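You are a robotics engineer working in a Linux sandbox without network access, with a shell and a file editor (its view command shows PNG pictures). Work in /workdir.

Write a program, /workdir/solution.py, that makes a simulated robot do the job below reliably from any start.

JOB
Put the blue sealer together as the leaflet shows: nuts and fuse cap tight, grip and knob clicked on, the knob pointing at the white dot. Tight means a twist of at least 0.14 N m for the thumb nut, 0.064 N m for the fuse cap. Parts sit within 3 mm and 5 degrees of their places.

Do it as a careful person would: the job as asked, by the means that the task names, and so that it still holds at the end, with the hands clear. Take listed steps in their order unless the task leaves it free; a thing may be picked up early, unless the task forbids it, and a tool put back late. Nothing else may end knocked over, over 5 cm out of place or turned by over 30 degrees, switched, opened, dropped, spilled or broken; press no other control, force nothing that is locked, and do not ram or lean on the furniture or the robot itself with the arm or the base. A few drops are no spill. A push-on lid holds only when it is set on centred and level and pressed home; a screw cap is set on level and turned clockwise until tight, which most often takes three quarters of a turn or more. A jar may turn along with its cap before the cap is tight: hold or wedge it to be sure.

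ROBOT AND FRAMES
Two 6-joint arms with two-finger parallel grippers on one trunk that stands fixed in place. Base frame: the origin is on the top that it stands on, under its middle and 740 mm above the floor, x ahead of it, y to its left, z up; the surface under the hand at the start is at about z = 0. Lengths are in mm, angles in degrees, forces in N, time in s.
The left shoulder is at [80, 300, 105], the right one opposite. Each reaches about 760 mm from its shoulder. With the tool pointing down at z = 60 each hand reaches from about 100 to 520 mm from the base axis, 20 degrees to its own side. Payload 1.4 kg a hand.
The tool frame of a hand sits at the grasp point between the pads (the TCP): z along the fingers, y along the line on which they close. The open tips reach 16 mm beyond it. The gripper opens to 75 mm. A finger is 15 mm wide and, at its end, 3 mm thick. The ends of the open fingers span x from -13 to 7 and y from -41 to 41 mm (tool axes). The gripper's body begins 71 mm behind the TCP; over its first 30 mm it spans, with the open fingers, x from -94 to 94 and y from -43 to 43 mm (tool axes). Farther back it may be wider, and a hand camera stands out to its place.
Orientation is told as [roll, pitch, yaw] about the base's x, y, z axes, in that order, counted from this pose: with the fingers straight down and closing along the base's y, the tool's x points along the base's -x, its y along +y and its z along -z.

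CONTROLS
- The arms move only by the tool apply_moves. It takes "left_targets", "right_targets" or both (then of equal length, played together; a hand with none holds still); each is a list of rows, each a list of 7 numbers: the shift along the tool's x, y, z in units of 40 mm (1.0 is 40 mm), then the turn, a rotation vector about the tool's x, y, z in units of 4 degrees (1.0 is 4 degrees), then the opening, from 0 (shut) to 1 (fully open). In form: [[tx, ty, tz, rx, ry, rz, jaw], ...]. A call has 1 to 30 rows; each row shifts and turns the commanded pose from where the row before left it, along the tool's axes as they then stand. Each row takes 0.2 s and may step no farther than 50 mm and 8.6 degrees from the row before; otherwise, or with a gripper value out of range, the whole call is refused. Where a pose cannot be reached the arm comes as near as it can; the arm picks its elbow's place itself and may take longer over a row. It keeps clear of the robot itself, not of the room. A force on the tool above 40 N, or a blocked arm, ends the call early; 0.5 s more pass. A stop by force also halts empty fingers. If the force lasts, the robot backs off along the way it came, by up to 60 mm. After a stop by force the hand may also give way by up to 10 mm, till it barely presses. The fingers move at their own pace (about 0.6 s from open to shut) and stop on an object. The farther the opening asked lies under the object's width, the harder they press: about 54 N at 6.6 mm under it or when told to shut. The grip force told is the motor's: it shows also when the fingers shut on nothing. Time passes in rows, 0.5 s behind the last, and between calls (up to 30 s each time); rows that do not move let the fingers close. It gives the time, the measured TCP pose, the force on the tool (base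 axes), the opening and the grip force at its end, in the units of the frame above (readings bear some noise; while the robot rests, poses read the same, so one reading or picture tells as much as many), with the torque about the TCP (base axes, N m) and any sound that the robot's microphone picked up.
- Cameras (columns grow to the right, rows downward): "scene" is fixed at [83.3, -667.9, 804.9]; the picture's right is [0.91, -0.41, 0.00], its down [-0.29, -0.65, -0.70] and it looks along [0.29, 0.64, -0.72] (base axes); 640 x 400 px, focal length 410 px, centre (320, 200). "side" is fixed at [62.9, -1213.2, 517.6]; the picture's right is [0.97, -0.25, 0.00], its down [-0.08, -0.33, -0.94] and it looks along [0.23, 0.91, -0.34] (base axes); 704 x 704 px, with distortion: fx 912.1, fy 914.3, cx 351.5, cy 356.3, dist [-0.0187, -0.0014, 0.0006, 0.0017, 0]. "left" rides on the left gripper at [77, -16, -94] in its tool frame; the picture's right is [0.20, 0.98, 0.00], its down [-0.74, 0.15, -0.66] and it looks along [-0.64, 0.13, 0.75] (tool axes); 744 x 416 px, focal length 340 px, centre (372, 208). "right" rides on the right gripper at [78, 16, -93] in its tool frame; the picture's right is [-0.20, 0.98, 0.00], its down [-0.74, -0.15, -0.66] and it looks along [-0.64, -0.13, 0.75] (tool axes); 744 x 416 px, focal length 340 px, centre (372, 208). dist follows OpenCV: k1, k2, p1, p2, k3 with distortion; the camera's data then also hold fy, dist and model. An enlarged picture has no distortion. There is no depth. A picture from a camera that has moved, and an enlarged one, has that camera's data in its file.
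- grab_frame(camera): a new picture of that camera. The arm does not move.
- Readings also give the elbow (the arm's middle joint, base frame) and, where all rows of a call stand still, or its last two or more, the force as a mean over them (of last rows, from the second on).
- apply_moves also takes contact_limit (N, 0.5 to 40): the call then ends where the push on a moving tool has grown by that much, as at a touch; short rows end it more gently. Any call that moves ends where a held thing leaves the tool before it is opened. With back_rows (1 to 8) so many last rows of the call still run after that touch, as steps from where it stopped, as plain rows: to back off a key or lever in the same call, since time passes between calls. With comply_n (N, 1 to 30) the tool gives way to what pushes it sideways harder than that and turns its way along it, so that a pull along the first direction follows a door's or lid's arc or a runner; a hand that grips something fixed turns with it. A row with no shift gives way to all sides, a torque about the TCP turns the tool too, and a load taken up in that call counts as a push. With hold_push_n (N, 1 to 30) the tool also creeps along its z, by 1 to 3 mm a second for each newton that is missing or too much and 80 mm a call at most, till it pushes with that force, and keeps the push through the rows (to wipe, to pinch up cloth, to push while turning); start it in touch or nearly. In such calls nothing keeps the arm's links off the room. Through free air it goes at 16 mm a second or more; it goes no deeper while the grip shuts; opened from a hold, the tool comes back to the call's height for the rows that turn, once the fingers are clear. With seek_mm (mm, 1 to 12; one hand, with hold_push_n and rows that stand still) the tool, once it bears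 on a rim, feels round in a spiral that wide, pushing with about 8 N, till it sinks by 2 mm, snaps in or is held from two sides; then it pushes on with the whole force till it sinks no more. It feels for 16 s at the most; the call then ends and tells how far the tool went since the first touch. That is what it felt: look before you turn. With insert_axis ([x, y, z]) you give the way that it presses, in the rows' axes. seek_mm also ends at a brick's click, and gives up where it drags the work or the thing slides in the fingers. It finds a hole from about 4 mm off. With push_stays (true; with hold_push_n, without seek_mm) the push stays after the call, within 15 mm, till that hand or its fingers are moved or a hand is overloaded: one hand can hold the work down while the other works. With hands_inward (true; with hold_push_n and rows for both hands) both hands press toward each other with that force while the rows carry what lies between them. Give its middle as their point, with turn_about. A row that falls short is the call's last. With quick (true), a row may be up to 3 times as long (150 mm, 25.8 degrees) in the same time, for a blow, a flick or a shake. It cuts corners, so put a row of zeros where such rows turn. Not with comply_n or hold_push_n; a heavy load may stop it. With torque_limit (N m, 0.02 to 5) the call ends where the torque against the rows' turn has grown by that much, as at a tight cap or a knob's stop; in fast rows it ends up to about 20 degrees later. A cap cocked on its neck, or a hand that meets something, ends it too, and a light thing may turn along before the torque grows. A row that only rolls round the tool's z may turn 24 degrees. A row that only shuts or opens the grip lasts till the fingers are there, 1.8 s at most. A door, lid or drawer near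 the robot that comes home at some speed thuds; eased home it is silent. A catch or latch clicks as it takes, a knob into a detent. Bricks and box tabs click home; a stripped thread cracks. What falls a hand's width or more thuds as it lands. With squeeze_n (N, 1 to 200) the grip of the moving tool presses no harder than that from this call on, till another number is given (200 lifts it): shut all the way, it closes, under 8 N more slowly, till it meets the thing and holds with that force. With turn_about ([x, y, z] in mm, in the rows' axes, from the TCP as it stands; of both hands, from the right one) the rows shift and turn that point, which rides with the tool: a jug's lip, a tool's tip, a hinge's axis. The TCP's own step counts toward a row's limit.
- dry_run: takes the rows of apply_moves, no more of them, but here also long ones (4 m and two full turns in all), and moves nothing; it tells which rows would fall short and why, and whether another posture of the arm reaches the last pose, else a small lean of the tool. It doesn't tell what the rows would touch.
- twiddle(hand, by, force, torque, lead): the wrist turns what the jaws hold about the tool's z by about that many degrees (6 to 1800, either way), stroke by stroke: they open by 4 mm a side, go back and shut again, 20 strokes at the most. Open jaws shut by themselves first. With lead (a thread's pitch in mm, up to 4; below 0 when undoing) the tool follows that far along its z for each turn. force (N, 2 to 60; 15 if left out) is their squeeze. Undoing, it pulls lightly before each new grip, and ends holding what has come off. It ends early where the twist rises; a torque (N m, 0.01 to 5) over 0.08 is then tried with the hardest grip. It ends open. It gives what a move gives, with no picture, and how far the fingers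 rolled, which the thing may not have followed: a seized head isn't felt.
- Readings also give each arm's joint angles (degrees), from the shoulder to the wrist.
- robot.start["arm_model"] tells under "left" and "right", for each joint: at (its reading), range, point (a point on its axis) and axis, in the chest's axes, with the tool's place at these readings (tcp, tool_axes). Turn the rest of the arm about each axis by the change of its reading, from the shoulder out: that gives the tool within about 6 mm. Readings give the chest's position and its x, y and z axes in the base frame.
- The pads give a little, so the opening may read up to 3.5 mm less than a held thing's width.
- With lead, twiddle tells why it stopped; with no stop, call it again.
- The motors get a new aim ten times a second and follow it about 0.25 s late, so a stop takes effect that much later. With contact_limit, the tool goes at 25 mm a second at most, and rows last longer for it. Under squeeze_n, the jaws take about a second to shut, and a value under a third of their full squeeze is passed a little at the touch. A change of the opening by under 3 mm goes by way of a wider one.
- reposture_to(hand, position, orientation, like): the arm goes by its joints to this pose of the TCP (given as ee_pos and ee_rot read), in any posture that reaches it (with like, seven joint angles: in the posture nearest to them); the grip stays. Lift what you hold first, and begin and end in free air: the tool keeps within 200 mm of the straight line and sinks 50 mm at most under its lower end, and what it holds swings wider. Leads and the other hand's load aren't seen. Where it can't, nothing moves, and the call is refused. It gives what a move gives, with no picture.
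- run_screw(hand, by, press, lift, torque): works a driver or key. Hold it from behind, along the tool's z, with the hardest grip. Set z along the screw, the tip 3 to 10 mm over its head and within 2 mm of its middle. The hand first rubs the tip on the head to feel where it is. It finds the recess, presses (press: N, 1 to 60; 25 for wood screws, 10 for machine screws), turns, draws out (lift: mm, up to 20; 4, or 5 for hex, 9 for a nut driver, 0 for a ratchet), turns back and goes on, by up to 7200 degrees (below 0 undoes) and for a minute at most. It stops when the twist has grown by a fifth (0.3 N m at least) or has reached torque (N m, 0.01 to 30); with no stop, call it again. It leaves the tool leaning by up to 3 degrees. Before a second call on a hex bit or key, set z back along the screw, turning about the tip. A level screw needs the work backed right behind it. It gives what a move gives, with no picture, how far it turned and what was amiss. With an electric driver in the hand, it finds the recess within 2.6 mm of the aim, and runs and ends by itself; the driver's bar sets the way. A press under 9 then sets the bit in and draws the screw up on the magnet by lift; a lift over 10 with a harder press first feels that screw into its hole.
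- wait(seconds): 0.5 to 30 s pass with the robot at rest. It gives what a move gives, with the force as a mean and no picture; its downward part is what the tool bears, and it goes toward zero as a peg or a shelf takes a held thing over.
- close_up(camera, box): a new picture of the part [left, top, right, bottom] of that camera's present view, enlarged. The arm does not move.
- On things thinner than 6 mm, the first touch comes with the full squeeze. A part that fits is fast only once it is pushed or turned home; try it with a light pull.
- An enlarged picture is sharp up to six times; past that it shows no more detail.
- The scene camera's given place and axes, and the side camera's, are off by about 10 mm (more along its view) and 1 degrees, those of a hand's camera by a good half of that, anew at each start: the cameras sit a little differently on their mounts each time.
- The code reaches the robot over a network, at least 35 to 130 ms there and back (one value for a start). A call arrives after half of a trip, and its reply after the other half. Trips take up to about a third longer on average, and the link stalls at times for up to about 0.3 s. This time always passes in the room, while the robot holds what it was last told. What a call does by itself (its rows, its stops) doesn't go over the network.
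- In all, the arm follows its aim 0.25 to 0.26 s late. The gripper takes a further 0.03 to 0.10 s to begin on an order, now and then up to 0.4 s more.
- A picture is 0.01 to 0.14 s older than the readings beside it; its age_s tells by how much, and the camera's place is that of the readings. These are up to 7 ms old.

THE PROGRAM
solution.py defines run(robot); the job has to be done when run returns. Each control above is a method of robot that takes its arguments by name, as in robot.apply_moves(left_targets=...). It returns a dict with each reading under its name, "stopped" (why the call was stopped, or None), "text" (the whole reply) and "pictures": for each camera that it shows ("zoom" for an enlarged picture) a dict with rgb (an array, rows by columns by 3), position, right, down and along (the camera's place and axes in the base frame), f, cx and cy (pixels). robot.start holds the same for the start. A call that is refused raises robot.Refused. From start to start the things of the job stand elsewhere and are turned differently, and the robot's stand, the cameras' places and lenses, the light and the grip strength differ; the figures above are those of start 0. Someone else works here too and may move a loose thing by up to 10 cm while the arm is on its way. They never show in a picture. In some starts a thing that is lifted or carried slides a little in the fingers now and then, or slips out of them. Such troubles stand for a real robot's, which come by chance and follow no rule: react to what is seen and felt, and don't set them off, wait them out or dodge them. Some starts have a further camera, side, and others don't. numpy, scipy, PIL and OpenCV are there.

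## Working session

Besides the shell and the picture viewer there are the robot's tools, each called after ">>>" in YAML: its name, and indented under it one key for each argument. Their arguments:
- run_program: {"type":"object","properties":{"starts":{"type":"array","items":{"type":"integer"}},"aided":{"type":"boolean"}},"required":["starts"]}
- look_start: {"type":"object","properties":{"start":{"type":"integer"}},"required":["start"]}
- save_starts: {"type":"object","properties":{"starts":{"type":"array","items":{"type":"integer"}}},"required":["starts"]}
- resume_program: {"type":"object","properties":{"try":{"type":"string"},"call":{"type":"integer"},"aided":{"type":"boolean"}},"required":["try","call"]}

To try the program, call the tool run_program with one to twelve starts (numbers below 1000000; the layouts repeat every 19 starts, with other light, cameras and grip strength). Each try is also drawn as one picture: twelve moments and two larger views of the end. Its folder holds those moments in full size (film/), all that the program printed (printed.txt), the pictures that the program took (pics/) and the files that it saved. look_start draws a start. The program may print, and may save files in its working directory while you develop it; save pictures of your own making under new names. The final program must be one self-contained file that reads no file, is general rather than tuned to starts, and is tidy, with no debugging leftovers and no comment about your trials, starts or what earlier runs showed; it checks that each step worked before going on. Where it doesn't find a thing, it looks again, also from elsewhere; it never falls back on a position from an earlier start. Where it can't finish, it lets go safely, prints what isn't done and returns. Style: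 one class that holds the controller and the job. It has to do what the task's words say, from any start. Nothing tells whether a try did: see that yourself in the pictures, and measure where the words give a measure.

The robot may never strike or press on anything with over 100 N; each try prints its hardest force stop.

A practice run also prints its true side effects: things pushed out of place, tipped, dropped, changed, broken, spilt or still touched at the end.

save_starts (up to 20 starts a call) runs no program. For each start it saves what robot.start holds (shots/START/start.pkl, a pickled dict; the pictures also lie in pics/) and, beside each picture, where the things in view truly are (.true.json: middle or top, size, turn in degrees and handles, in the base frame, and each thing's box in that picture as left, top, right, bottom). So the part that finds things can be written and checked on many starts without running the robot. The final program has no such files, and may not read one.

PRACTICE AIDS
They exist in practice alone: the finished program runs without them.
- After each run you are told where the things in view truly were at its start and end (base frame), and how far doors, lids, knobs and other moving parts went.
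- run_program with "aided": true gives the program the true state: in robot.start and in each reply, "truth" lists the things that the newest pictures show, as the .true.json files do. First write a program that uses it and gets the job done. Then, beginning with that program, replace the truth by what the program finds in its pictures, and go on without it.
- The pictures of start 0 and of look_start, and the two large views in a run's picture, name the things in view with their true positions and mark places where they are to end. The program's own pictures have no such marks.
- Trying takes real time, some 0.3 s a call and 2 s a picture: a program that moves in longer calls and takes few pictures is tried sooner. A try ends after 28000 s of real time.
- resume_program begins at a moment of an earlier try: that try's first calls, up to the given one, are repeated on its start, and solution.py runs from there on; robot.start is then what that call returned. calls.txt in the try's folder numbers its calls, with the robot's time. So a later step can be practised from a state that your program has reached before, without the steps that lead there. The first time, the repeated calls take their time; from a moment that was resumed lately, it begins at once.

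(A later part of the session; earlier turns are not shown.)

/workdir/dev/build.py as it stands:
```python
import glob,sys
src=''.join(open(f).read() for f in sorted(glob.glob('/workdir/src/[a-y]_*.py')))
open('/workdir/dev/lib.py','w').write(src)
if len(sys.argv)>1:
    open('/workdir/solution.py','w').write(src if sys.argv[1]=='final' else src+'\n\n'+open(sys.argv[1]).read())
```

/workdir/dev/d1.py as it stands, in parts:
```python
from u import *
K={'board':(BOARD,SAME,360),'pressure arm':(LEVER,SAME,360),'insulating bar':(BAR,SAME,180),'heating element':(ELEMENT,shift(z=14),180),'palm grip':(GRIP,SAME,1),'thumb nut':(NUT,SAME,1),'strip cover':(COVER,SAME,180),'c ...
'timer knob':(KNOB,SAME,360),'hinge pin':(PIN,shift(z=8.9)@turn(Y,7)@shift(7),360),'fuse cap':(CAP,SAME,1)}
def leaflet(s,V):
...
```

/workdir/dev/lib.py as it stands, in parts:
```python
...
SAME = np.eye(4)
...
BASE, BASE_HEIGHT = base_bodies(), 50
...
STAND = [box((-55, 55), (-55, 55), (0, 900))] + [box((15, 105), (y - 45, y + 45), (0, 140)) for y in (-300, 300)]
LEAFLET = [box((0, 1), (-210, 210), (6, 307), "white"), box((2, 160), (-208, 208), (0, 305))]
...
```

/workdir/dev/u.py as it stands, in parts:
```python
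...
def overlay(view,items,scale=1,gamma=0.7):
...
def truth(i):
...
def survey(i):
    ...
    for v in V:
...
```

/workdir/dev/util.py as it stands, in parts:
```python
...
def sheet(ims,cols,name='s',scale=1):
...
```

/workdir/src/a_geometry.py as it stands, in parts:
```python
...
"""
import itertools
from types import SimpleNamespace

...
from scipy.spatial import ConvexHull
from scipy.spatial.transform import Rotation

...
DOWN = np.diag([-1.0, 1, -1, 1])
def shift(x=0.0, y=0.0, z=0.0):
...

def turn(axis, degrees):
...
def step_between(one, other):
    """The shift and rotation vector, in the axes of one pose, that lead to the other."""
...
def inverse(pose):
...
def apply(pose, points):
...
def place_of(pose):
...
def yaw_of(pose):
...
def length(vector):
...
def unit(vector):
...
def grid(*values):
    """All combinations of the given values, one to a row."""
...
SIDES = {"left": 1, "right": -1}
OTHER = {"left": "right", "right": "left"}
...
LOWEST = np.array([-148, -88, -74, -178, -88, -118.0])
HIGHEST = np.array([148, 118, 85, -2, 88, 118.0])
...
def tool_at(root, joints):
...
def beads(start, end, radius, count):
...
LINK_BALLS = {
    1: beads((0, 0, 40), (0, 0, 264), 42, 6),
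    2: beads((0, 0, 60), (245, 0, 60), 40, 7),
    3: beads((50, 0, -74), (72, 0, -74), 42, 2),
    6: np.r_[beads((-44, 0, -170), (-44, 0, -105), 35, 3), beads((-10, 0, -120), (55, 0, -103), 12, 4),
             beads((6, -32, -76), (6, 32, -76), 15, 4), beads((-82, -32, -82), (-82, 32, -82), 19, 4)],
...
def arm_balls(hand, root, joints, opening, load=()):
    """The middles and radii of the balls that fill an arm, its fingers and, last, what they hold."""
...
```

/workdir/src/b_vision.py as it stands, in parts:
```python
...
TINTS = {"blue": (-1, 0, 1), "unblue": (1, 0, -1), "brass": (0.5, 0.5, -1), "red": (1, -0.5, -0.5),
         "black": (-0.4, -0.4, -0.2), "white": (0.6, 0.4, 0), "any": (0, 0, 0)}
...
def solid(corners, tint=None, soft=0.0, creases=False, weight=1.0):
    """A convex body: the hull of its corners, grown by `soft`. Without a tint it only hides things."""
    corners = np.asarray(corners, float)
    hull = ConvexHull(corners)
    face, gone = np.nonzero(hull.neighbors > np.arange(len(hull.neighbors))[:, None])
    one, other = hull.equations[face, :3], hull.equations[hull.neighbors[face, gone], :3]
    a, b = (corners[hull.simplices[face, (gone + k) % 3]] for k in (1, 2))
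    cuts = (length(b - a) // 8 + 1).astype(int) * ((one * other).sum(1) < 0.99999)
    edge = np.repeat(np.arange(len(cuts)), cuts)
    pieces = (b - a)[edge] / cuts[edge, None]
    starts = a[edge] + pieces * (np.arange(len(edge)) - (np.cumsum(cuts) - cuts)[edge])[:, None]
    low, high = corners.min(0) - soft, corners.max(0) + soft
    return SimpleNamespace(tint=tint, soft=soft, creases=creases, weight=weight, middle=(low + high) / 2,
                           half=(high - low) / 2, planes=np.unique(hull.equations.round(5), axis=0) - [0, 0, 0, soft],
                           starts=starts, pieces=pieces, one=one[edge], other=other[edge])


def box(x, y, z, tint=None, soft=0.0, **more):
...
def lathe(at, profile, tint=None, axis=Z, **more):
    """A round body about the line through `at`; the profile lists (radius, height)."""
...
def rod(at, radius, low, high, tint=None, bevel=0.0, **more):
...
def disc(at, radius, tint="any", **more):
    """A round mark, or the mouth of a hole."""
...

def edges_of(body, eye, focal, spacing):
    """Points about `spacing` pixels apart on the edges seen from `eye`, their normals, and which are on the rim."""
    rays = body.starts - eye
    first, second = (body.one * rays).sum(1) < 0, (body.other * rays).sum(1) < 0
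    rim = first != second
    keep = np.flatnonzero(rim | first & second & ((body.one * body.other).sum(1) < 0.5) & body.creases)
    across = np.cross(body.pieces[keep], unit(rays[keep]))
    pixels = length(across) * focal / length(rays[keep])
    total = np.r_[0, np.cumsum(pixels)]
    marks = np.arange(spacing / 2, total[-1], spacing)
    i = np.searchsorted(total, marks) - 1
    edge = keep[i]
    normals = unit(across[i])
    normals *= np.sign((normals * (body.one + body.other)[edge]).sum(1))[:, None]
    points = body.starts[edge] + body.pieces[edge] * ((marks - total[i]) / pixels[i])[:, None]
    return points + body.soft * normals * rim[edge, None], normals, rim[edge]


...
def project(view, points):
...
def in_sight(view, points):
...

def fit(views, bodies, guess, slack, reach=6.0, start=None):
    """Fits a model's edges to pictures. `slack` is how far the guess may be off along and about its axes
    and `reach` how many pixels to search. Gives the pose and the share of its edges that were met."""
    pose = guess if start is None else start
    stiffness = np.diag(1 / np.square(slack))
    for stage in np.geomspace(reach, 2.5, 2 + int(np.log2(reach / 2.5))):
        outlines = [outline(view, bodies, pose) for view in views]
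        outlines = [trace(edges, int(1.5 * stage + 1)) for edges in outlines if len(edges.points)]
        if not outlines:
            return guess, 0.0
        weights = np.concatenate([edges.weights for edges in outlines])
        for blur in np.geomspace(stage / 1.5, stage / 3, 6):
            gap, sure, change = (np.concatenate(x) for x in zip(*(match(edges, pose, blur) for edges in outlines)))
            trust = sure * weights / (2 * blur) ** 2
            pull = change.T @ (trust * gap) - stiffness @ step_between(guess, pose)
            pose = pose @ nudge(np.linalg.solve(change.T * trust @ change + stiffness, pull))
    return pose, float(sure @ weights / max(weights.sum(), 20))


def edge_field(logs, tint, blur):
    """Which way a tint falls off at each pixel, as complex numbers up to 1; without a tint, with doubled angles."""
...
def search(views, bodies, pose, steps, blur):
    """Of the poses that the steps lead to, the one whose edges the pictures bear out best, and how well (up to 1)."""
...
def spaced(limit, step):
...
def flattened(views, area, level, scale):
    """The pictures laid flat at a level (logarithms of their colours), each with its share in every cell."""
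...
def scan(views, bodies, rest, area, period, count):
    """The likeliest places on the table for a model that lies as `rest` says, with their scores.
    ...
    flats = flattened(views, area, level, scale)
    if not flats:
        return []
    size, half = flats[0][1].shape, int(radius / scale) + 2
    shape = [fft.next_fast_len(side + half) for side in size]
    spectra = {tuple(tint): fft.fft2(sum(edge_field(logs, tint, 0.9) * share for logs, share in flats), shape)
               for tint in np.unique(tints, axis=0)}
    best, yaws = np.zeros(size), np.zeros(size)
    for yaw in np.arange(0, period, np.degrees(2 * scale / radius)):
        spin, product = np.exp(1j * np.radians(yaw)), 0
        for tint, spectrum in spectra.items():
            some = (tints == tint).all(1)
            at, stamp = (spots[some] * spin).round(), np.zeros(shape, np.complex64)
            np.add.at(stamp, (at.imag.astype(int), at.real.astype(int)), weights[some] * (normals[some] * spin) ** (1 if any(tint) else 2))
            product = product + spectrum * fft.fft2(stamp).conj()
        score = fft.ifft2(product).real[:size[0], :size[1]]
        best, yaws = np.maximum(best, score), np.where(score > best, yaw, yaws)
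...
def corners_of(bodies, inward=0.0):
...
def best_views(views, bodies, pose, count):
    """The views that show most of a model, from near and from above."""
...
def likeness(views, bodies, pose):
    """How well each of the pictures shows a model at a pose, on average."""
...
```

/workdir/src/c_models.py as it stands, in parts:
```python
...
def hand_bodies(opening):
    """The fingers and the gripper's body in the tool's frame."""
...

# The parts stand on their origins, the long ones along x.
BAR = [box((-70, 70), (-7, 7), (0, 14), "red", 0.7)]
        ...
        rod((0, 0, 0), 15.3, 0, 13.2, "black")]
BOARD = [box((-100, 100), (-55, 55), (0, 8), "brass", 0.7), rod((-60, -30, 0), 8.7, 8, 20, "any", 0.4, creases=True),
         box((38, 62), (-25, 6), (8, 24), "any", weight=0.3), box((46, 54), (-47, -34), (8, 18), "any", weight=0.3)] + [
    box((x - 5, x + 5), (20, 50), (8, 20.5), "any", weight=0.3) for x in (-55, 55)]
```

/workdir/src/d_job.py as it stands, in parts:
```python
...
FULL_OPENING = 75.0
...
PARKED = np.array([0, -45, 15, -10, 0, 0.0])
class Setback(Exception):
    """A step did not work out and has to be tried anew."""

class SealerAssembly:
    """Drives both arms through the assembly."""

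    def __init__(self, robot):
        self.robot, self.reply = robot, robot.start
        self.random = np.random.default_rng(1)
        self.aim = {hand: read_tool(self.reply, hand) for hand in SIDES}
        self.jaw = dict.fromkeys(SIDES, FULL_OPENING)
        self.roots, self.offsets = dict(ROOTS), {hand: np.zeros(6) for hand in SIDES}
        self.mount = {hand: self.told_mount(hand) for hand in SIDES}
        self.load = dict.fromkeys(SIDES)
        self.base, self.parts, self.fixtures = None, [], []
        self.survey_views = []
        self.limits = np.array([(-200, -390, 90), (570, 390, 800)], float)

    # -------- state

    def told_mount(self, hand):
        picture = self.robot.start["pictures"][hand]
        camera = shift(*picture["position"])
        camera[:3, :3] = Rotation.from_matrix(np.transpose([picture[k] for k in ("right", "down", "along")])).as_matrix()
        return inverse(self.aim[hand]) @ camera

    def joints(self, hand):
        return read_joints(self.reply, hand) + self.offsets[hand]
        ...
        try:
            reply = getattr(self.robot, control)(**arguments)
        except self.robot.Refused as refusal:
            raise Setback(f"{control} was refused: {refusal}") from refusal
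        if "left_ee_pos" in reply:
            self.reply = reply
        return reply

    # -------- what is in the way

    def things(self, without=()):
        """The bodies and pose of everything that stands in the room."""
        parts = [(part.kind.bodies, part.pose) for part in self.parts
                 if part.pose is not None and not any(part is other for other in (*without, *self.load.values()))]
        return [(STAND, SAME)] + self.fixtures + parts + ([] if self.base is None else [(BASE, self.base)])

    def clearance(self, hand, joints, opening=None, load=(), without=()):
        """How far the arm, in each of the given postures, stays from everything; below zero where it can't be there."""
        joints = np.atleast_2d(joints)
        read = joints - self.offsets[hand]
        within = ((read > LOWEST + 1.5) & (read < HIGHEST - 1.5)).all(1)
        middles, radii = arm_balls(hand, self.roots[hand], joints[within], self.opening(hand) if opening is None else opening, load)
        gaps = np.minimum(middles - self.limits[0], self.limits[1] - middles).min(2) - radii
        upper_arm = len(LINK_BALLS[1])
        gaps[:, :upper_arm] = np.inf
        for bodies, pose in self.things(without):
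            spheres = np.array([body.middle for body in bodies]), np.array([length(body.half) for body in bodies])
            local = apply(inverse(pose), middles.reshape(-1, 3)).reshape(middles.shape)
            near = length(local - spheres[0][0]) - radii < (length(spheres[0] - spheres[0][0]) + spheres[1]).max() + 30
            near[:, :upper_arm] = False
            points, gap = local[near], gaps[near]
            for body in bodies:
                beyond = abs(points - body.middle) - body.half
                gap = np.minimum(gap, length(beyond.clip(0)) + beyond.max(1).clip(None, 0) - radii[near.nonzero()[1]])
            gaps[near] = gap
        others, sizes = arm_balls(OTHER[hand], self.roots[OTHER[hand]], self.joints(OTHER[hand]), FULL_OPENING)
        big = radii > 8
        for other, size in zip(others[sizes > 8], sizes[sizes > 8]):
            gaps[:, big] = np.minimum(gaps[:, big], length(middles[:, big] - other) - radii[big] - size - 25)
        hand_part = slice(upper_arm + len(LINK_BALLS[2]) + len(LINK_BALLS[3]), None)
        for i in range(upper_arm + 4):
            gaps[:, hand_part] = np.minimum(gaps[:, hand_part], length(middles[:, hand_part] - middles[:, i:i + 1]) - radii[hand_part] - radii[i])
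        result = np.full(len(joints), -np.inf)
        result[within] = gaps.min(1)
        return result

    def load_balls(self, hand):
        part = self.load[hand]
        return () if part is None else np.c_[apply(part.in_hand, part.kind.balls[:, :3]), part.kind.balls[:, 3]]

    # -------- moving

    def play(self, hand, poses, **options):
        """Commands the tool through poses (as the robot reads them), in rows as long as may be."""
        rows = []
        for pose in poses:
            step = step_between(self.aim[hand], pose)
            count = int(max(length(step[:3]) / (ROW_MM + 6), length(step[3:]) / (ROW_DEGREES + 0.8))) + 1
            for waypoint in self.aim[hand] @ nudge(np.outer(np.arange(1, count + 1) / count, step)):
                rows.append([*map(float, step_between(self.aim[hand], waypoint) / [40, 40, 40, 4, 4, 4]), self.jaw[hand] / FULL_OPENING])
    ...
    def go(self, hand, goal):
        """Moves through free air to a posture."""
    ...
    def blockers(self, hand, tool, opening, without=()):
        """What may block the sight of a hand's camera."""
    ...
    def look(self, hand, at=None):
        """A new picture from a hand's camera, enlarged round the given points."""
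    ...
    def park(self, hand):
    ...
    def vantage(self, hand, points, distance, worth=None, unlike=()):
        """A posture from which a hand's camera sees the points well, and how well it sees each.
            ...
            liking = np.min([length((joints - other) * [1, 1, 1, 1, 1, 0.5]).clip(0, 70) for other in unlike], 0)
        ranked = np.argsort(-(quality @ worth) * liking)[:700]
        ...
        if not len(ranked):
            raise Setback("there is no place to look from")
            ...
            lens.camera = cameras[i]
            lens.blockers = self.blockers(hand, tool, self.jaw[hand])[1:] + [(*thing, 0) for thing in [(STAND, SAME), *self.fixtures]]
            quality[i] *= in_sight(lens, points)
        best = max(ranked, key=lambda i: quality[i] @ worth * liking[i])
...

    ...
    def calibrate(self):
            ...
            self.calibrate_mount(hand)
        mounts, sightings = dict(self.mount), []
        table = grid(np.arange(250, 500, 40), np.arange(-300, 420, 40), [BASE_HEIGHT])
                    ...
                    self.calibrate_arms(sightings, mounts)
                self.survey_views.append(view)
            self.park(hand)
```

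```bash
cd /workdir/dev && export OMP_NUM_THREADS=1 && cat > a.py <<'E'
from u import *
from d1 import leaflet
import matplotlib;matplotlib.use('Agg')
E
python a.py 2>&1 | tail -1; cat > a.py <<'E'
from u import *
from d1 import leaflet
for i in (0,1,2,3,4,6,7,9,11,13,14,18):
    s,V=survey(i);y=s.base[1,3];L=leaflet(s,V)
    for v in V: v.blockers+=[(BASE[:2],s.base,2),(STAND,SAME,0),(LEAFLET,L,1)]
    out=[]
    for VV in (V[:10],V):
        F=flattened(VV,((60,660),(y+200,y+600)),0,2);fall=sum(edge_field(l,TINTS['any'],1)*w for l,w in F)
        pr=-fall.real.mean(1);k=pr.argmax();o=pr.copy();o[max(0,k-8):k+9]=0
        out.append(f'{200+2*k} {pr[k]:.2f} next {200+2*o.argmax()} {o.max():.2f} seen {sum(w for l,w in F)[k].mean():.2f}')
    F=flattened(V,((600,900),(y-500,y+400)),0,2);fall=sum(edge_field(l,TINTS['any'],1)*w for l,w in F);pr=fall.real.mean(0);k=pr.argmax();o=pr.copy();o[max(0,k-8):k+9]=0
    e=[t for t in truth(i) if t['name']=='heating element'][0]
    print(i,out,'| back',600+2*k,round(pr[k],2),round(o.max(),2),'eyelet',round(e['centre'][1]+100-y))
E
python a.py
```

```text
ModuleNotFoundError: No module named 'matplotlib'
0 ['380 0.73 next 400 0.36 seen 0.81', '384 0.77 next 402 0.57 seen 0.94'] | back 738 0.23 0.15 eyelet 362
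1 ['382 0.47 next 408 0.23 seen 0.54', '386 0.71 next 404 0.56 seen 0.97'] | back 738 0.3 0.24 eyelet 363
2 ['378 0.40 next 396 0.25 seen 0.47', '380 0.72 next 398 0.65 seen 0.98'] | back 742 0.3 0.25 eyelet 352
3 ['400 0.35 next 420 0.12 seen 0.57', '400 0.85 next 418 0.59 seen 0.92'] | back 736 0.24 0.16 eyelet 376
4 ['376 0.51 next 398 0.22 seen 0.63', '380 0.72 next 398 0.43 seen 0.84'] | back 738 0.25 0.15 eyelet 357
6 ['420 0.55 next 444 0.21 seen 0.59', '424 0.88 next 444 0.62 seen 0.96'] | back 738 0.26 0.2 eyelet 369
7 ['392 0.41 next 416 0.14 seen 0.49', '392 0.71 next 420 0.36 seen 0.80'] | back 740 0.33 0.24 eyelet 351
9 ['372 0.53 next 390 0.13 seen 0.63', '386 0.72 next 408 0.54 seen 0.94'] | back 738 0.25 0.23 eyelet 349
11 ['384 0.44 next 402 0.12 seen 0.65', '386 0.91 next 404 0.62 seen 0.97'] | back 742 0.26 0.18 eyelet 367
13 ['380 0.31 next 398 0.14 seen 0.56', '382 0.89 next 400 0.58 seen 0.97'] | back 736 0.24 0.18 eyelet 345
14 ['388 0.64 next 416 0.28 seen 0.80', '392 0.72 next 414 0.45 seen 0.91'] | back 742 0.2 0.17 eyelet 372
18 ['376 0.34 next 394 0.19 seen 0.36', '378 0.73 next 396 0.58 seen 0.87'] | back 752 0.27 0.24 eyelet 359
```

```bash
cd /workdir/dev && export OMP_NUM_THREADS=1 && python - <<'E'
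p='../src/c_models.py';s=open(p).read()
a=s.index("# The parts stand")
s=s[:a]+'''BOARD = [box((-100, 100), (-55, 55), (0, 8), "brass", 0.7), rod((-60, -30, 0), 8.7, 8, 20, "any", 0.4, creases=True),
         box((39.5, 60), (-23, 8), (8, 20), "any", creases=True), box((46, 54), (-45.5, -34), (8, 13.4), "any")] + [
    box((x - 4.8, x + 4.8), (20.5, 50), (8, 19.1), "any", creases=True) for x in (-55.3, 55.3)]
UP, TIP = np.array([0, 0, 1.0]), 16.3


def kind_of(name, bodies, period, width, pinches, depth, entry, drop=0.0, rests=(SAME,), way=UP, squeeze=200):
    """A kind of part. It stands on its origin, looks the same after a turn by `period` and rests as `rests` say.
    It is pinched across its `width` at one of the `pinches`, with the fingertips `depth` beyond. It comes to
    its place against `way`, can first touch `entry` short of it and is let go `drop` short of it."""
    low, high = corners_of(bodies).min(0), corners_of(bodies).max(0)
    radius, long = (high - low)[1:].max() / 2, high[0] - low[0] > 50
    count = int((high - low)[0 if long else 2] / radius)
    inset = np.eye(3)[0 if long else 2] * ((high - low) / 2 - radius).clip(0)
    yaws = [0] if period < 360 else [0, 180] if long else np.arange(0, 360, 15)
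    at, yaw, tilt, lean = grid(range(len(pinches)), yaws, np.arange(-50, 31, 10) if long else np.arange(-180, 180, 10), (0, -20, 20)).T
    points = np.array(pinches, float)[at.astype(int)]
    return SimpleNamespace(
        name=name, bodies=bodies, period=period, width=width, entry=entry, drop=drop, rests=rests, way=way, squeeze=squeeze,
        long=long, low=low, high=high, turns=turn(Z, np.arange(0, 360, max(period, 15))),
        balls=beads((low + high) / 2 - inset, (low + high) / 2 + inset, radius, count),
        grasps=shift(*points.T) @ turn(Z, yaw) @ turn(Y, tilt) @ turn(X, lean) @ DOWN @ shift(z=depth - TIP),
        rough=lean != 0, awkward=abs(points[:, 0]) / 40 + abs(lean) / 5)


def along(z, *xs):
    return [(x, 0, z) for x in sorted({*xs, *np.negative(xs)})]


BAR = kind_of("insulating bar", [box((-70, 70), (-7, 7), (0, 14), "red", 0.7)], 180, 14, along(10, 0, 15, 30, 45, 58), 3, 4)
ELEMENT = kind_of("heating element", [box((-84, 84), (-2, 2), (6.6, 7.3), "any", weight=0.3)] + [
    body for x in (-92, 92) for body in (rod((x, 0, 0), 7.9, 0, 8, "red", 0.4), disc((x, 0, 8), 3.2))],
    180, 4, along(7, 0, 18, 36), 3.5, 16.4, drop=5, rests=(shift(z=14), SAME))
NUT = kind_of("thumb nut", [lathe((0, 0, 0), [(10.2, 8.4), (10.75, 8.9), (10.75, 16.7), (9.7, 18)], "brass"),
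                            rod((0, 0, 0), 6.1, 0, 8.4, "brass"), disc((0, 0, 18), 2.7), disc((0, 0, 18), 9.65, weight=0.5)],
              0, 21.5, [(0, 0, 14)], 4, 9.6)
COVER = kind_of("strip cover", [box((-68, 68), (-12.3, 12.3), (0, 17), "brass", 0.1, creases=True),
                                box((-68, 68), (-20.5, 20.5), (0, 1), "brass")], 180, 24.6, along(12, 0, 15, 30, 45, 58), 4, 18.6)
STRIP = kind_of("clamp strip", [box((-65, 65), (-10, 10), (0, 8), "any", 0.3, creases=True)] + [
    disc((x, 0, 8), 2.9, weight=3) for x in (-52, 0, 52)], 180, 20, along(6.5, 0, 15, 30, 45, 57), 2.5, 17.6, drop=13)
FUSE = kind_of("fuse", [rod((0, 0, 0), 2.95, 0, 32, "any", 0.4, creases=True)], 0, 6, [(0, 0, 27)], 4, 14, squeeze=12)
KNOB = kind_of("timer knob", [lathe((0, 0, 0), [(12.9, 1.5), (12.4, 16), (11.8, 16.6)], "any", weight=0.3), disc((0, 0, 16.6), 12, "white"),
                              rod((0, 0, 0), 13.4, 0, 1.5, "any", weight=0.3), box((-1.1, 1.1), (-11.4, -0.3), (16.6, 16.9), "red", weight=3)],
               360, 25, [(0, 0, 11)], 4.5, 10.5)
CAP = kind_of("fuse cap", [lathe((0, 0, 0), [(9.8, 0), (9.8, 20.7), (8.9, 22)], "black"), disc((0, 0, 22), 9, weight=0.5)],
              0, 19.6, [(0, 0, 16)], 5, 22)
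LEVER = kind_of("pressure arm", [box((-143, 143), (-14, 14), (18, 36), "blue", 2.5), box((-75, 55), (-9, 9), (0, 18)),
                                 rod((132.5, 0, 10), 10, -14, 14, "blue", axis=Y), rod((-122.5, 0, 0), 3, 36, 46, "unblue", 1, weight=3),
                                 disc((132.5, -14, 10), 3.5, axis=Y), disc((132.5, 14, 10), 3.5, axis=Y)],
                360, 28, along(29, 0, 20, 40, 60), 6, 22)
PIN = kind_of("hinge pin", [lathe((0, 0, 0), [(8.1, -14), (8.9, -13.2), (8.9, -0.8), (8.1, 0)], "black", axis=X),
                            lathe((0, 0, 0), [(3, 0), (3, 48.2), (2, 50)], "any", axis=X, weight=0.3)],
              360, 17.8, [(-7, 0, 0)], 4, 50, drop=4, rests=(shift(7, 0, 8.8) @ turn(Y, 7),), way=np.array([0, -1.0, 0]))
GRIP = kind_of("palm grip", [lathe((0, 0, 0), [(19.3, 13), (19.8, 13.5), (19.8, 21), (18.3, 22.6), (12, 25.2), (3, 26)], "black"),
                             rod((0, 0, 0), 15.5, 0, 13, "black")], 0, 39.6, [(0, 0, 17.5)], 4.5, 10)

# The leaflet's steps: each part with its place on the base.
STEPS = [(BAR, SAME), (ELEMENT, shift(z=8)), (NUT, shift(92, 0, 16)), (NUT, shift(-92, 0, 16)), (COVER, SAME),
         (STRIP, shift(0, 25.5, 1)), (STRIP, shift(0, -25.5, 1)), (NUT, shift(0, 25.5, 9)), (NUT, shift(0, -25.5, 9)),
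         (FUSE, shift(-58, -62, 2)), (KNOB, shift(55, -62, 1)), (CAP, shift(-58, -62, 12)), (LEVER, shift(12.5, 0, 17.7)),
         (PIN, shift(145, -23, 27.7) @ turn(Z, 90)), (GRIP, shift(-110, 0, 53.7))]
'''
open(p,'w').write(s)

p='../src/b_vision.py';s=open(p).read()
s=s.replace("return SimpleNamespace(tint=tint, soft=soft,","return SimpleNamespace(corners=corners, tint=tint, soft=soft,")
s=s.replace('''def edges_of(''','''def placed(bodies, pose):
    """The larger bodies of a model, moved to a pose, as mere obstacles."""
    return [solid(apply(pose, body.corners), soft=body.soft) for body in bodies if body.half.min() > 0.3]


def edges_of(''')
s=s.replace("for yaw in np.arange(0, period, np.degrees(2 * scale / radius)):","for yaw in np.arange(0, max(period, 1), np.degrees(2 * scale / radius)):")
s=s.replace("def fit(views, bodies, guess, slack, reach=6.0, start=None):","def fit(views, bodies, guess, slack, reach=6.0, start=None, axes=None):")
s=s.replace('''is how far the guess may be off along and about its axes
    and `reach` how many pixels to search. Gives''','''is how far the guess may be off along and about its axes (or those
    of `axes`) and `reach` how many pixels to search. Gives''')
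s=s.replace("    stiffness = np.diag(1 / np.square(slack))\n","    spin = np.kron(np.eye(2), guess[:3, :3].T @ (guess if axes is None else axes)[:3, :3])\n    stiffness = spin / np.square(slack) @ spin.T\n")
open(p,'w').write(s)

p='../src/d_job.py';s=open(p).read()
a=s.index("    # -------- what is in the way");b=s.index("    def load_balls")
s=s[:a]+'''    # -------- what is in the way

    def things(self, without=()):
        """The bodies and pose of everything that stands in the room."""
        loose = [(part.kind.bodies, part.pose) for part in self.parts if part.pose is not None and part not in without]
        return [(STAND, SAME)] + self.fixtures + loose + ([] if self.base is None else [(self.sealer, self.base)])

    def gaps(self, middles, radii, without=()):
        """How far balls stay from the things, the walls and the table; beyond 30 mm, only roughly."""
        gaps = np.minimum(middles - self.limits[0], self.limits[1] - middles).min(-1) - radii
        radii = np.broadcast_to(radii, gaps.shape)
        for bodies, pose in self.things(without):
            corners = corners_of(bodies)
            near = length(middles - apply(pose, corners.mean(0))) - radii < length(corners - corners.mean(0)).max() + 30
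            points, gap, radius = apply(inverse(pose), middles[near]), gaps[near], radii[near]
            for body in bodies:
                beyond = abs(points - body.middle) - body.half
                gap = np.minimum(gap, length(beyond.clip(0)) + beyond.max(1).clip(None, 0) - radius)
            gaps[near] = gap
        return gaps

    def clearance(self, hand, joints, opening, load=(), without=(), other=None):
        """How far the arm, in each of the given postures, stays from everything; below zero where it can't be there."""
        joints = np.atleast_2d(joints)
        within = self.leeway(hand, joints) > 1
        middles, radii = arm_balls(hand, self.roots[hand], joints[within], opening, load)
        upper_arm, wrist = len(LINK_BALLS[1]), sum(len(LINK_BALLS[link]) for link in (1, 2, 3))
        gaps = np.c_[np.full((len(middles), upper_arm), np.inf), self.gaps(middles[:, upper_arm:], radii[upper_arm:], without)]
        others, sizes = arm_balls(OTHER[hand], self.roots[OTHER[hand]], self.joints(OTHER[hand]) if other is None else other, FULL_OPENING)
        big = radii > 8
        apart = cdist(middles[:, big].reshape(-1, 3), others[sizes > 8]) - sizes[sizes > 8]
        gaps[:, big] = np.minimum(gaps[:, big], apart.min(1).reshape(-1, big.sum()) - radii[big] - 25)
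        for i in range(upper_arm + 4):
            gaps[:, wrist:] = np.minimum(gaps[:, wrist:], length(middles[:, wrist:] - middles[:, i:i + 1]) - radii[wrist:] - radii[i])
        result = np.full(len(joints), -np.inf)
        result[within] = gaps.min(1)
        return result

    def leeway(self, hand, joints):
        """How many degrees a posture keeps from the ends of the joints' travel."""
        read = joints - self.offsets[hand]
        return np.nan_to_num(np.minimum(read - LOWEST, HIGHEST - read).min(-1), nan=-1)

'''+s[b:]
s=s.replace("self.base, self.parts, self.fixtures = None, [], []","self.base, self.sealer, self.fixtures = None, list(BASE), []\n        self.parts = [Part(kind) for kind, _ in STEPS]")
s=s.replace('''class SealerAssembly:''','''@dataclass(eq=False)
class Part:
    """A part that is not yet in its place: where it lies, if that is known, or how it is held."""
    kind: SimpleNamespace
    pose: np.ndarray = None
    in_hand: np.ndarray = None


class SealerAssembly:''')
s=s.replace("[(STAND, SAME), *self.fixtures]]","self.things(self.parts)]").replace("quality[i] *= in_sight(lens, points)","quality[i] *= in_sight(lens, points + UP)")
open(p,'w').write(s)
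p='../src/a_geometry.py';s=open(p).read()
s=s.replace("import itertools\n","from dataclasses import dataclass\n").replace("from scipy.spatial.transform","from scipy.spatial.distance import cdist\nfrom scipy.spatial.transform")
open(p,'w').write(s)
E
cat > ../src/e_find.py <<'E'

    # -------- finding things

    def screened(self, views, without=()):
        """The views, with all known things but some counted as blocking the sight."""
        things = [(bodies[:2], pose, 2.0) for bodies, pose in self.things(without) if bodies is not BOARD]
        return [SimpleNamespace(**{**vars(view), "blockers": view.blockers + things}) for view in views]

    def find_leaflet(self, views):
        found = []
        for y in (-100, 0, 100):
            foot = shift(self.base[0, 3] + 110, self.base[1, 3] + y)
            x, y, yaw = grid(spaced(96, 12), spaced(60, 12), spaced(9, 3)).T
            steps = step_between(foot @ LEANING, shift(x, y) @ foot @ turn(Z, yaw) @ LEANING)
            found.append(search(views, LEAFLET[:1], foot @ LEANING, steps, 6))
        pose, score = fit(views, LEAFLET[:1], max(found, key=lambda result: result[1])[0], (9, 9, 3, 0.2, 0.2, 3), 14)
        return pose if score > 0.45 else None

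    def find_wall(self, views):
        """How far to the left the table ends at the wall, or None."""
        first = self.base[1, 3] + 200
        flats = flattened(views, ((60, 660), (first, first + 400)), 0, 2)
        lines = -sum(edge_field(logs, TINTS["any"], 1) * share for logs, share in flats).real.mean(1)
        return first + 2 * np.argmax(lines > 0.9 * lines.max()) if lines.max() > 0.25 else None

    def spot(self, views, bodies, rest, period, area):
        """The poses and scores of what looks like a model that rests on the table, the best first."""
        radius = length(corners_of(bodies)[:, :2]).max()
        x, y, yaw = grid(spaced(7.5, 1.5), spaced(7.5, 1.5), spaced(200 / radius * (period > 0), 100 / radius)).T
        steps, found = step_between(rest, shift(x, y) @ turn(Z, yaw) @ rest), []
        for guess, _ in scan(views, bodies, rest, area, period, 8 if radius > 90 else 24):
            near = best_views(views, bodies, guess, 3)
            if near:
                found.append((*search(near, bodies, guess, steps, 1.3), near))
        found = [(fit(near, bodies, guess, (3, 3, 0.7, 0.3, 0.3, 4), 3, axes=SAME)[0], near)
                 for guess, _, near in sorted(found, key=lambda result: -result[1])[:8]]
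        return sorted([(pose, likeness(near, bodies, pose)) for pose, near in found], key=lambda result: -result[1])

    def work_area(self):
        return np.array([(15, self.limits[1, 0] - 20), (self.base[1, 3] - 480, self.limits[1, 1])])

    def find_parts(self, views, kinds, area):
        """Looks through pictures for the parts whose places are not known."""
        for kind in kinds:
            missing = [part for part in self.parts if part.kind is kind and part.pose is None and part.in_hand is None]
            if not missing:
                continue
            seen = self.screened(views)
            found = [result for rest in kind.rests for result in self.spot(seen, kind.bodies, rest, kind.period, area)]
            if self.board is not None and kind is PIN:
                corners = apply(self.board, corners_of(BOARD[:1]))[:, :2]
                found += self.spot(seen, kind.bodies, shift(z=8) @ kind.rests[0], kind.period, np.c_[corners.min(0), corners.max(0)])
            for pose, score in sorted(found, key=lambda result: -result[1]):
                free = self.gaps(apply(pose, kind.balls[:, :3]), 0).min() > (-1 if kind is ELEMENT else 2.5)
                self.note(kind.name, place_of(pose), score, free)
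                if missing and free and score > 0.45 and not any(other is kind and length(place_of(pose) - at) < 10 for other, at in self.mistakes):
                    missing.pop().pose = pose

    def look_round(self, hand, cells, unseen):
        """Takes a picture of those cells of the table that have been seen least."""
        self.park(OTHER[hand])
        self.go(hand, self.vantage(hand, cells, (260, 400), unseen + 1e-6)[0])
        return self.look(hand)

    def coverage(self, views, cells):
        """For each cell of the table, how much is left to be seen of it (1: all)."""
        unseen = 1.0 * (self.gaps(cells + 20 * UP, 0, self.parts) > 0)
        for view in self.screened(views, self.parts):
            sight = place_of(view.camera) - cells
            seen = np.min([in_sight(view, cells + corner) for corner in grid([-15, 15], [-15, 15], [12])], 0)
            unseen *= 1 - 0.8 * seen * ((unit(sight)[:, 2] - 0.4) / 0.4).clip(0, 1) * (400 / length(sight)).clip(0, 1) ** 2
        return unseen

    def sweep(self, views, area, count):
        """Adds pictures of a part of the table, about `count` with each hand."""
        cells = grid(*(np.arange(low + 20, high - 10, 25) for low, high in area), [0])
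        for hand in sorted(SIDES, key=lambda hand: abs(self.joints(hand) - PARKED).max() < 8):
            mine = cells[:, 1] * SIDES[hand] > -60
            for _ in range(round(2 * count * mine.mean())):
                views.append(self.look_round(hand, cells[mine], self.coverage(views, cells[mine]) ** 2))

    def survey(self):
        """Finds the leaflet, the wall, the board and the parts."""
        views, leaflet, wall = self.survey_views, None, None
        self.limits[:, 1] = -600, max(self.limits[1, 1], self.base[1, 3] + 300)
        for _ in range(4):
            leaflet, wall = self.find_leaflet(self.screened(views)), self.find_wall(self.screened(views))
            if leaflet is not None and wall is not None:
                break
            self.sweep(views, self.work_area() + [(0, 0), (300, 150)], 1)
        else:
            raise Setback("the leaflet or the wall was not found")
        self.fixtures.append((LEAFLET, leaflet))
        self.limits[1, :2] = leaflet[0, 3] + 200, wall
        self.limits[0, 2] = 0
        self.fixtures.append((ALOFT, SAME))
        self.sweep(views, self.work_area(), 4)
        for _ in range(3):
            boards = [] if self.board is not None else self.spot(self.screened(views), BOARD, SAME, 360, self.work_area())
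            if boards and boards[0][1] > 0.45:
                self.board = boards[0][0]
                self.fixtures.append((BOARD, self.board))
                next(part for part in self.parts if part.kind is FUSE).pose = self.board @ shift(-60, -30, 8)
            self.find_parts(views, (LEVER, BAR, ELEMENT, GRIP, NUT, COVER, STRIP, KNOB, PIN, CAP), self.work_area())
            if all(part.pose is not None for part in self.parts):
                break
            self.sweep(views, self.work_area(), 2)
E
python - <<'E'
p='/workdir/src/c_models.py';s=open(p).read()
s=s.replace("BOARD = [","LEANING = turn(Y, 30)\nALOFT = [box((-200, 800), (-900, 900), (-10, 80))]\nBOARD = [");open(p,'w').write(s)
p='/workdir/src/d_job.py';s=open(p).read()
s=s.replace("self.survey_views = []","self.board, self.mistakes, self.survey_views = None, [], []").replace("    # -------- state\n","    def note(self, *words):\n        pass\n\n    # -------- state\n")
s=s.replace("""                self.survey_views.append(view)
            self.park(hand)
""","""                views.append(view)
            self.park(hand)
        for view in views:
            tool = tool_at(self.roots[view.hand], view.read + self.offsets[view.hand])
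            view.camera, view.blockers[0] = tool @ self.mount[view.hand], (hand_bodies(FULL_OPENING), tool, 1.5)
        self.survey_views = views
""").replace("mounts, sightings = dict(self.mount), []","mounts, sightings, views = dict(self.mount), [], []")
open(p,'w').write(s)
E
sed -i 's/        self.limits\[0, 2\] = 0\n//' ../src/e_find.py; python - <<'E'
p='/workdir/src/e_find.py';s=open(p).read()
s=s.replace("""        self.limits[0, 2] = 0
        self.fixtures.append((ALOFT, SAME))
""","").replace("self.gaps(apply(pose, kind.balls[:, :3]), 0).min()","self.gaps(apply(pose, kind.balls[:, :3]), 0, floor=False).min()").replace("self.gaps(cells + 20 * UP, 0, self.parts)","self.gaps(cells + 25 * UP, 0, self.parts, floor=False)")
open(p,'w').write(s)
p='/workdir/src/c_models.py';s=open(p).read().replace("ALOFT = [box((-200, 800), (-900, 900), (-10, 80))]\n","");open(p,'w').write(s)
p='/workdir/src/d_job.py';s=open(p).read()
s=s.replace("def gaps(self, middles, radii, without=()):","def gaps(self, middles, radii, without=(), floor=True):").replace("self.limits[1] - middles).min(-1) - radii","self.limits[1] - middles)[..., :2 + floor].min(-1) - radii");open(p,'w').write(s)
E
cat > d2.py <<'E'
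from u import *
def cmp(s,i):
    T=truth(i);out=[]
    for p in s.parts:
        if p.pose is None: out.append(p.kind.name+' MISSING');continue
        c=place_of(p.pose@shift(18 if p.kind is PIN else 0))[:2];ts=[t for t in T if t['name']==p.kind.name]
        if not ts: continue
        t=min(ts,key=lambda t:length(c-t['centre'][:2]));d=length(c-t['centre'][:2])
        dy=0 if not p.kind.period else (yaw_of(p.pose)-t['yaw']-(90 if p.kind is PIN else 0)+p.kind.period/2)%p.kind.period-p.kind.period/2
        if d>5 or abs(dy)>6: out.append(f'{p.kind.name} off {d:.0f} {dy:.0f} @{c.round()}')
    return out
if __name__=='__main__':
  for i in map(int,sys.argv[1:]):
    s,V=survey(i);s.survey_views=V;N=[];s.note=lambda *a:N.append(a);t0=time.time()
    n=[0]
    def sweep(*a):
        n[0]+=1
        if n[0]>1: raise Setback('more')
    s.sweep=sweep
    try: s.survey()
    except Setback as e: pass
    txt=[]
    for k in (LEVER,BAR,ELEMENT,GRIP,NUT,COVER,STRIP,KNOB,PIN,CAP):
        c=sum(q.kind is k for q in s.parts);txt.append(k.name.split()[-1]+' '+'/'.join([f'{a[2]*100:.0f}' for a in N if a[0]==k.name and a[3]][:c+1]))
    print(i,round(time.time()-t0),' '.join(txt),cmp(s,i))
E
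python build.py; python d2.py 0 1 2 3 4 6 > /tmp/o1 & python d2.py 7 9 11 13 14 18 > /tmp/o2; wait; cat /tmp/o1 /tmp/o2
```

```text
0 31 arm 78/19 bar 80/40 element 47/41 grip 74/44 nut 88/86/83/60/32 cover 62/31 strip 56/56/35 knob 40/30 pin 87/66 cap 44/39 ['heating element off 141 -84 @[471. 423.]', 'timer knob MISSING', 'fuse cap MISSING']
1 34 arm 68/21 bar 91/38 element 80/45 grip 69/42 nut 89/61/57/50/33 cover 76/22 strip 84/51/28 knob 41/25 pin 78/59 cap 90/40 ['timer knob MISSING']
2 28 arm 85/27 bar 89/44 element 44/40 grip 65/36 nut 89/83/77/71/46 cover 83/18 strip 74/65/65 knob 46/24 pin 82/61 cap 87/53 ['heating element MISSING', 'clamp strip off 306 -0 @[246.  -3.]', 'timer knob off 4 -81 @[ 328. -319.]']
3 37 arm 65 bar 82/43 element 62/37 grip 67/57 nut 87/87/85/57/28 cover 58/22 strip 61/45/40 knob 39/22 pin 80/59 cap 90/56 ['timer knob MISSING', 'hinge pin off 5 8 @[530. 648.]', 'palm grip off 5 0 @[103. 100.]']
4 34 arm 78 bar 77/43 element 64/40 grip 67/40 nut 85/85/66/48/33 cover 80/27 strip 69/66 knob 40/18 pin 52/49 cap 83/42 ['heating element off 130 -87 @[301. 411.]', 'timer knob MISSING', 'pressure arm off 1 -179 @[228.  23.]', 'hinge pin off 254 10 @[245. -89.]']
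6 25 arm 51/24 bar 83/49 element 38/37 grip 62/47 nut 90/87/77/74/35 cover 47/34 strip 71/63/62 knob 40/20 pin 54/49 cap 89/50 ['heating element MISSING', 'strip cover off 820 -74 @[ 299. -471.]', 'clamp strip off 449 -76 @[153. 103.]', 'timer knob MISSING', 'hinge pin off 331 -89 @[180. -25.]']
7 30 arm 92 bar 87/51 element 56/47 grip 80/52 nut 86/84/82/62/34 cover 51/34 strip 77/59/42 knob 36/28 pin 83/56 cap 91/63 ['heating element off 134 89 @[318. 413.]', 'strip cover off 318 -14 @[497.  32.]', 'timer knob MISSING']
9 36 arm 68/33 bar 85/36 element 39/35 grip 92/43 nut 91/83/76/66 cover 65/10 strip 71/56/54 knob 34/19 pin 63/62 cap 88/39 ['heating element MISSING', 'thumb nut off 6 0 @[315.  19.]', 'strip cover off 7 4 @[444. 587.]', 'clamp strip off 299 -44 @[180. 227.]', 'fuse off 8 0 @[265. 678.]', 'timer knob MISSING', 'hinge pin off 293 -6 @[231. 372.]']
11 29 arm 74/21 bar 89/39 element 57/39 grip 71/41 nut 89/88/86/77/34 cover 58/9 strip 70/68/37 knob 38/15 pin 68/66 cap 86/43 ['heating element off 130 88 @[410. 721.]', 'timer knob MISSING', 'hinge pin off 2 -179 @[ 78. 525.]', 'palm grip off 309 0 @[237. 407.]']
13 35 arm 69/27 bar 82/42 element 75/44 grip 86/43 nut 90/89/88/84/30 cover 76/41 strip 69/67/39 knob 45/14 pin 76/64 cap 91/47 ['clamp strip off 5 -0 @[ 530. -224.]', 'fuse MISSING', 'timer knob MISSING', 'pressure arm off 2 -180 @[137.  46.]', 'hinge pin off 1 7 @[231. 363.]']
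14 34 arm 81/24 bar 82/39 element 47/30 grip 88/38 nut 91/90/89/89/17 cover 66/1 strip 73/69/51 knob 44/26 pin 82/57 cap 88/44 ['heating element off 309 11 @[202. 117.]', 'clamp strip off 5 0 @[ 557. -232.]', 'timer knob MISSING']
18 24 arm 81 bar 68/43 element 44/42 grip 75/42 nut 89/87/58/45/24 cover 75/-2 strip 79/77/24 knob 38/38 pin 62/52 cap 88/34 ['heating element MISSING', 'thumb nut MISSING', 'timer knob MISSING', 'hinge pin off 149 134 @[251. 172.]']
```

```bash
cd /workdir/dev && export OMP_NUM_THREADS=1 && cat > a.py <<'E'
from u import *
ims=[]
for i in (0,4,6,9,11,18):
    s,V=survey(i);T=truth(i)
    for n,k in (('timer knob',KNOB),('hinge pin',PIN)):
        t=[t for t in T if t['name']==n][0];g=shift(*t['centre'][:2],8*(i==6 and k is PIN))@turn(Z,t['yaw']+90*(k is PIN))@(shift(-25)@k.rests[0] if k is PIN else SAME)
        vs=best_views(V,k.bodies,g,3);g,f=search(vs,k.bodies,g,grid(spaced(6,1),spaced(6,1),[0],[0],[0],[0]),1.3);g=fit(vs,k.bodies,g,(3,3,.7,.3,.3,4),3)[0]
        print(i,n,round(f,2),[round(likeness([v],k.bodies,g),2) for v in vs])
        for v in (vs+vs+vs)[:3]:
            p=project(v,place_of(g@shift(15*(k is PIN))))[0]*3;im=overlay(v,[(k.bodies,g)],3);w=130 if k is KNOB else 190
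            ims.append(cv2.getRectSubPix(im,(260,190),tuple(map(float,p))))
sheet(ims,6,'s')
E
python a.py
```

```text
0 timer knob 0.68 [np.float64(0.72), np.float64(0.69), np.float64(0.43)]
0 hinge pin 0.87 [np.float64(0.83), np.float64(0.9), np.float64(0.87)]
4 timer knob 0.78 [np.float64(0.77), np.float64(0.8)]
4 hinge pin 0.0 []
6 timer knob 0.74 [np.float64(0.78), np.float64(0.72), np.float64(0.69)]
6 hinge pin 0.75 [np.float64(0.8), np.float64(0.84), np.float64(0.82)]
9 timer knob 0.41 [np.float64(0.78), np.float64(0.06), np.float64(0.71)]
9 hinge pin 0.57 [np.float64(0.74), np.float64(0.48), np.float64(0.53)]
11 timer knob 0.64 [np.float64(0.79), np.float64(0.73), np.float64(0.78)]
11 hinge pin 0.43 [np.float64(0.33)]
18 timer knob 0.72 [np.float64(0.71), np.float64(0.73)]
18 hinge pin 0.59 [np.float64(0.78), np.float64(0.87), np.float64(-0.06)]
```

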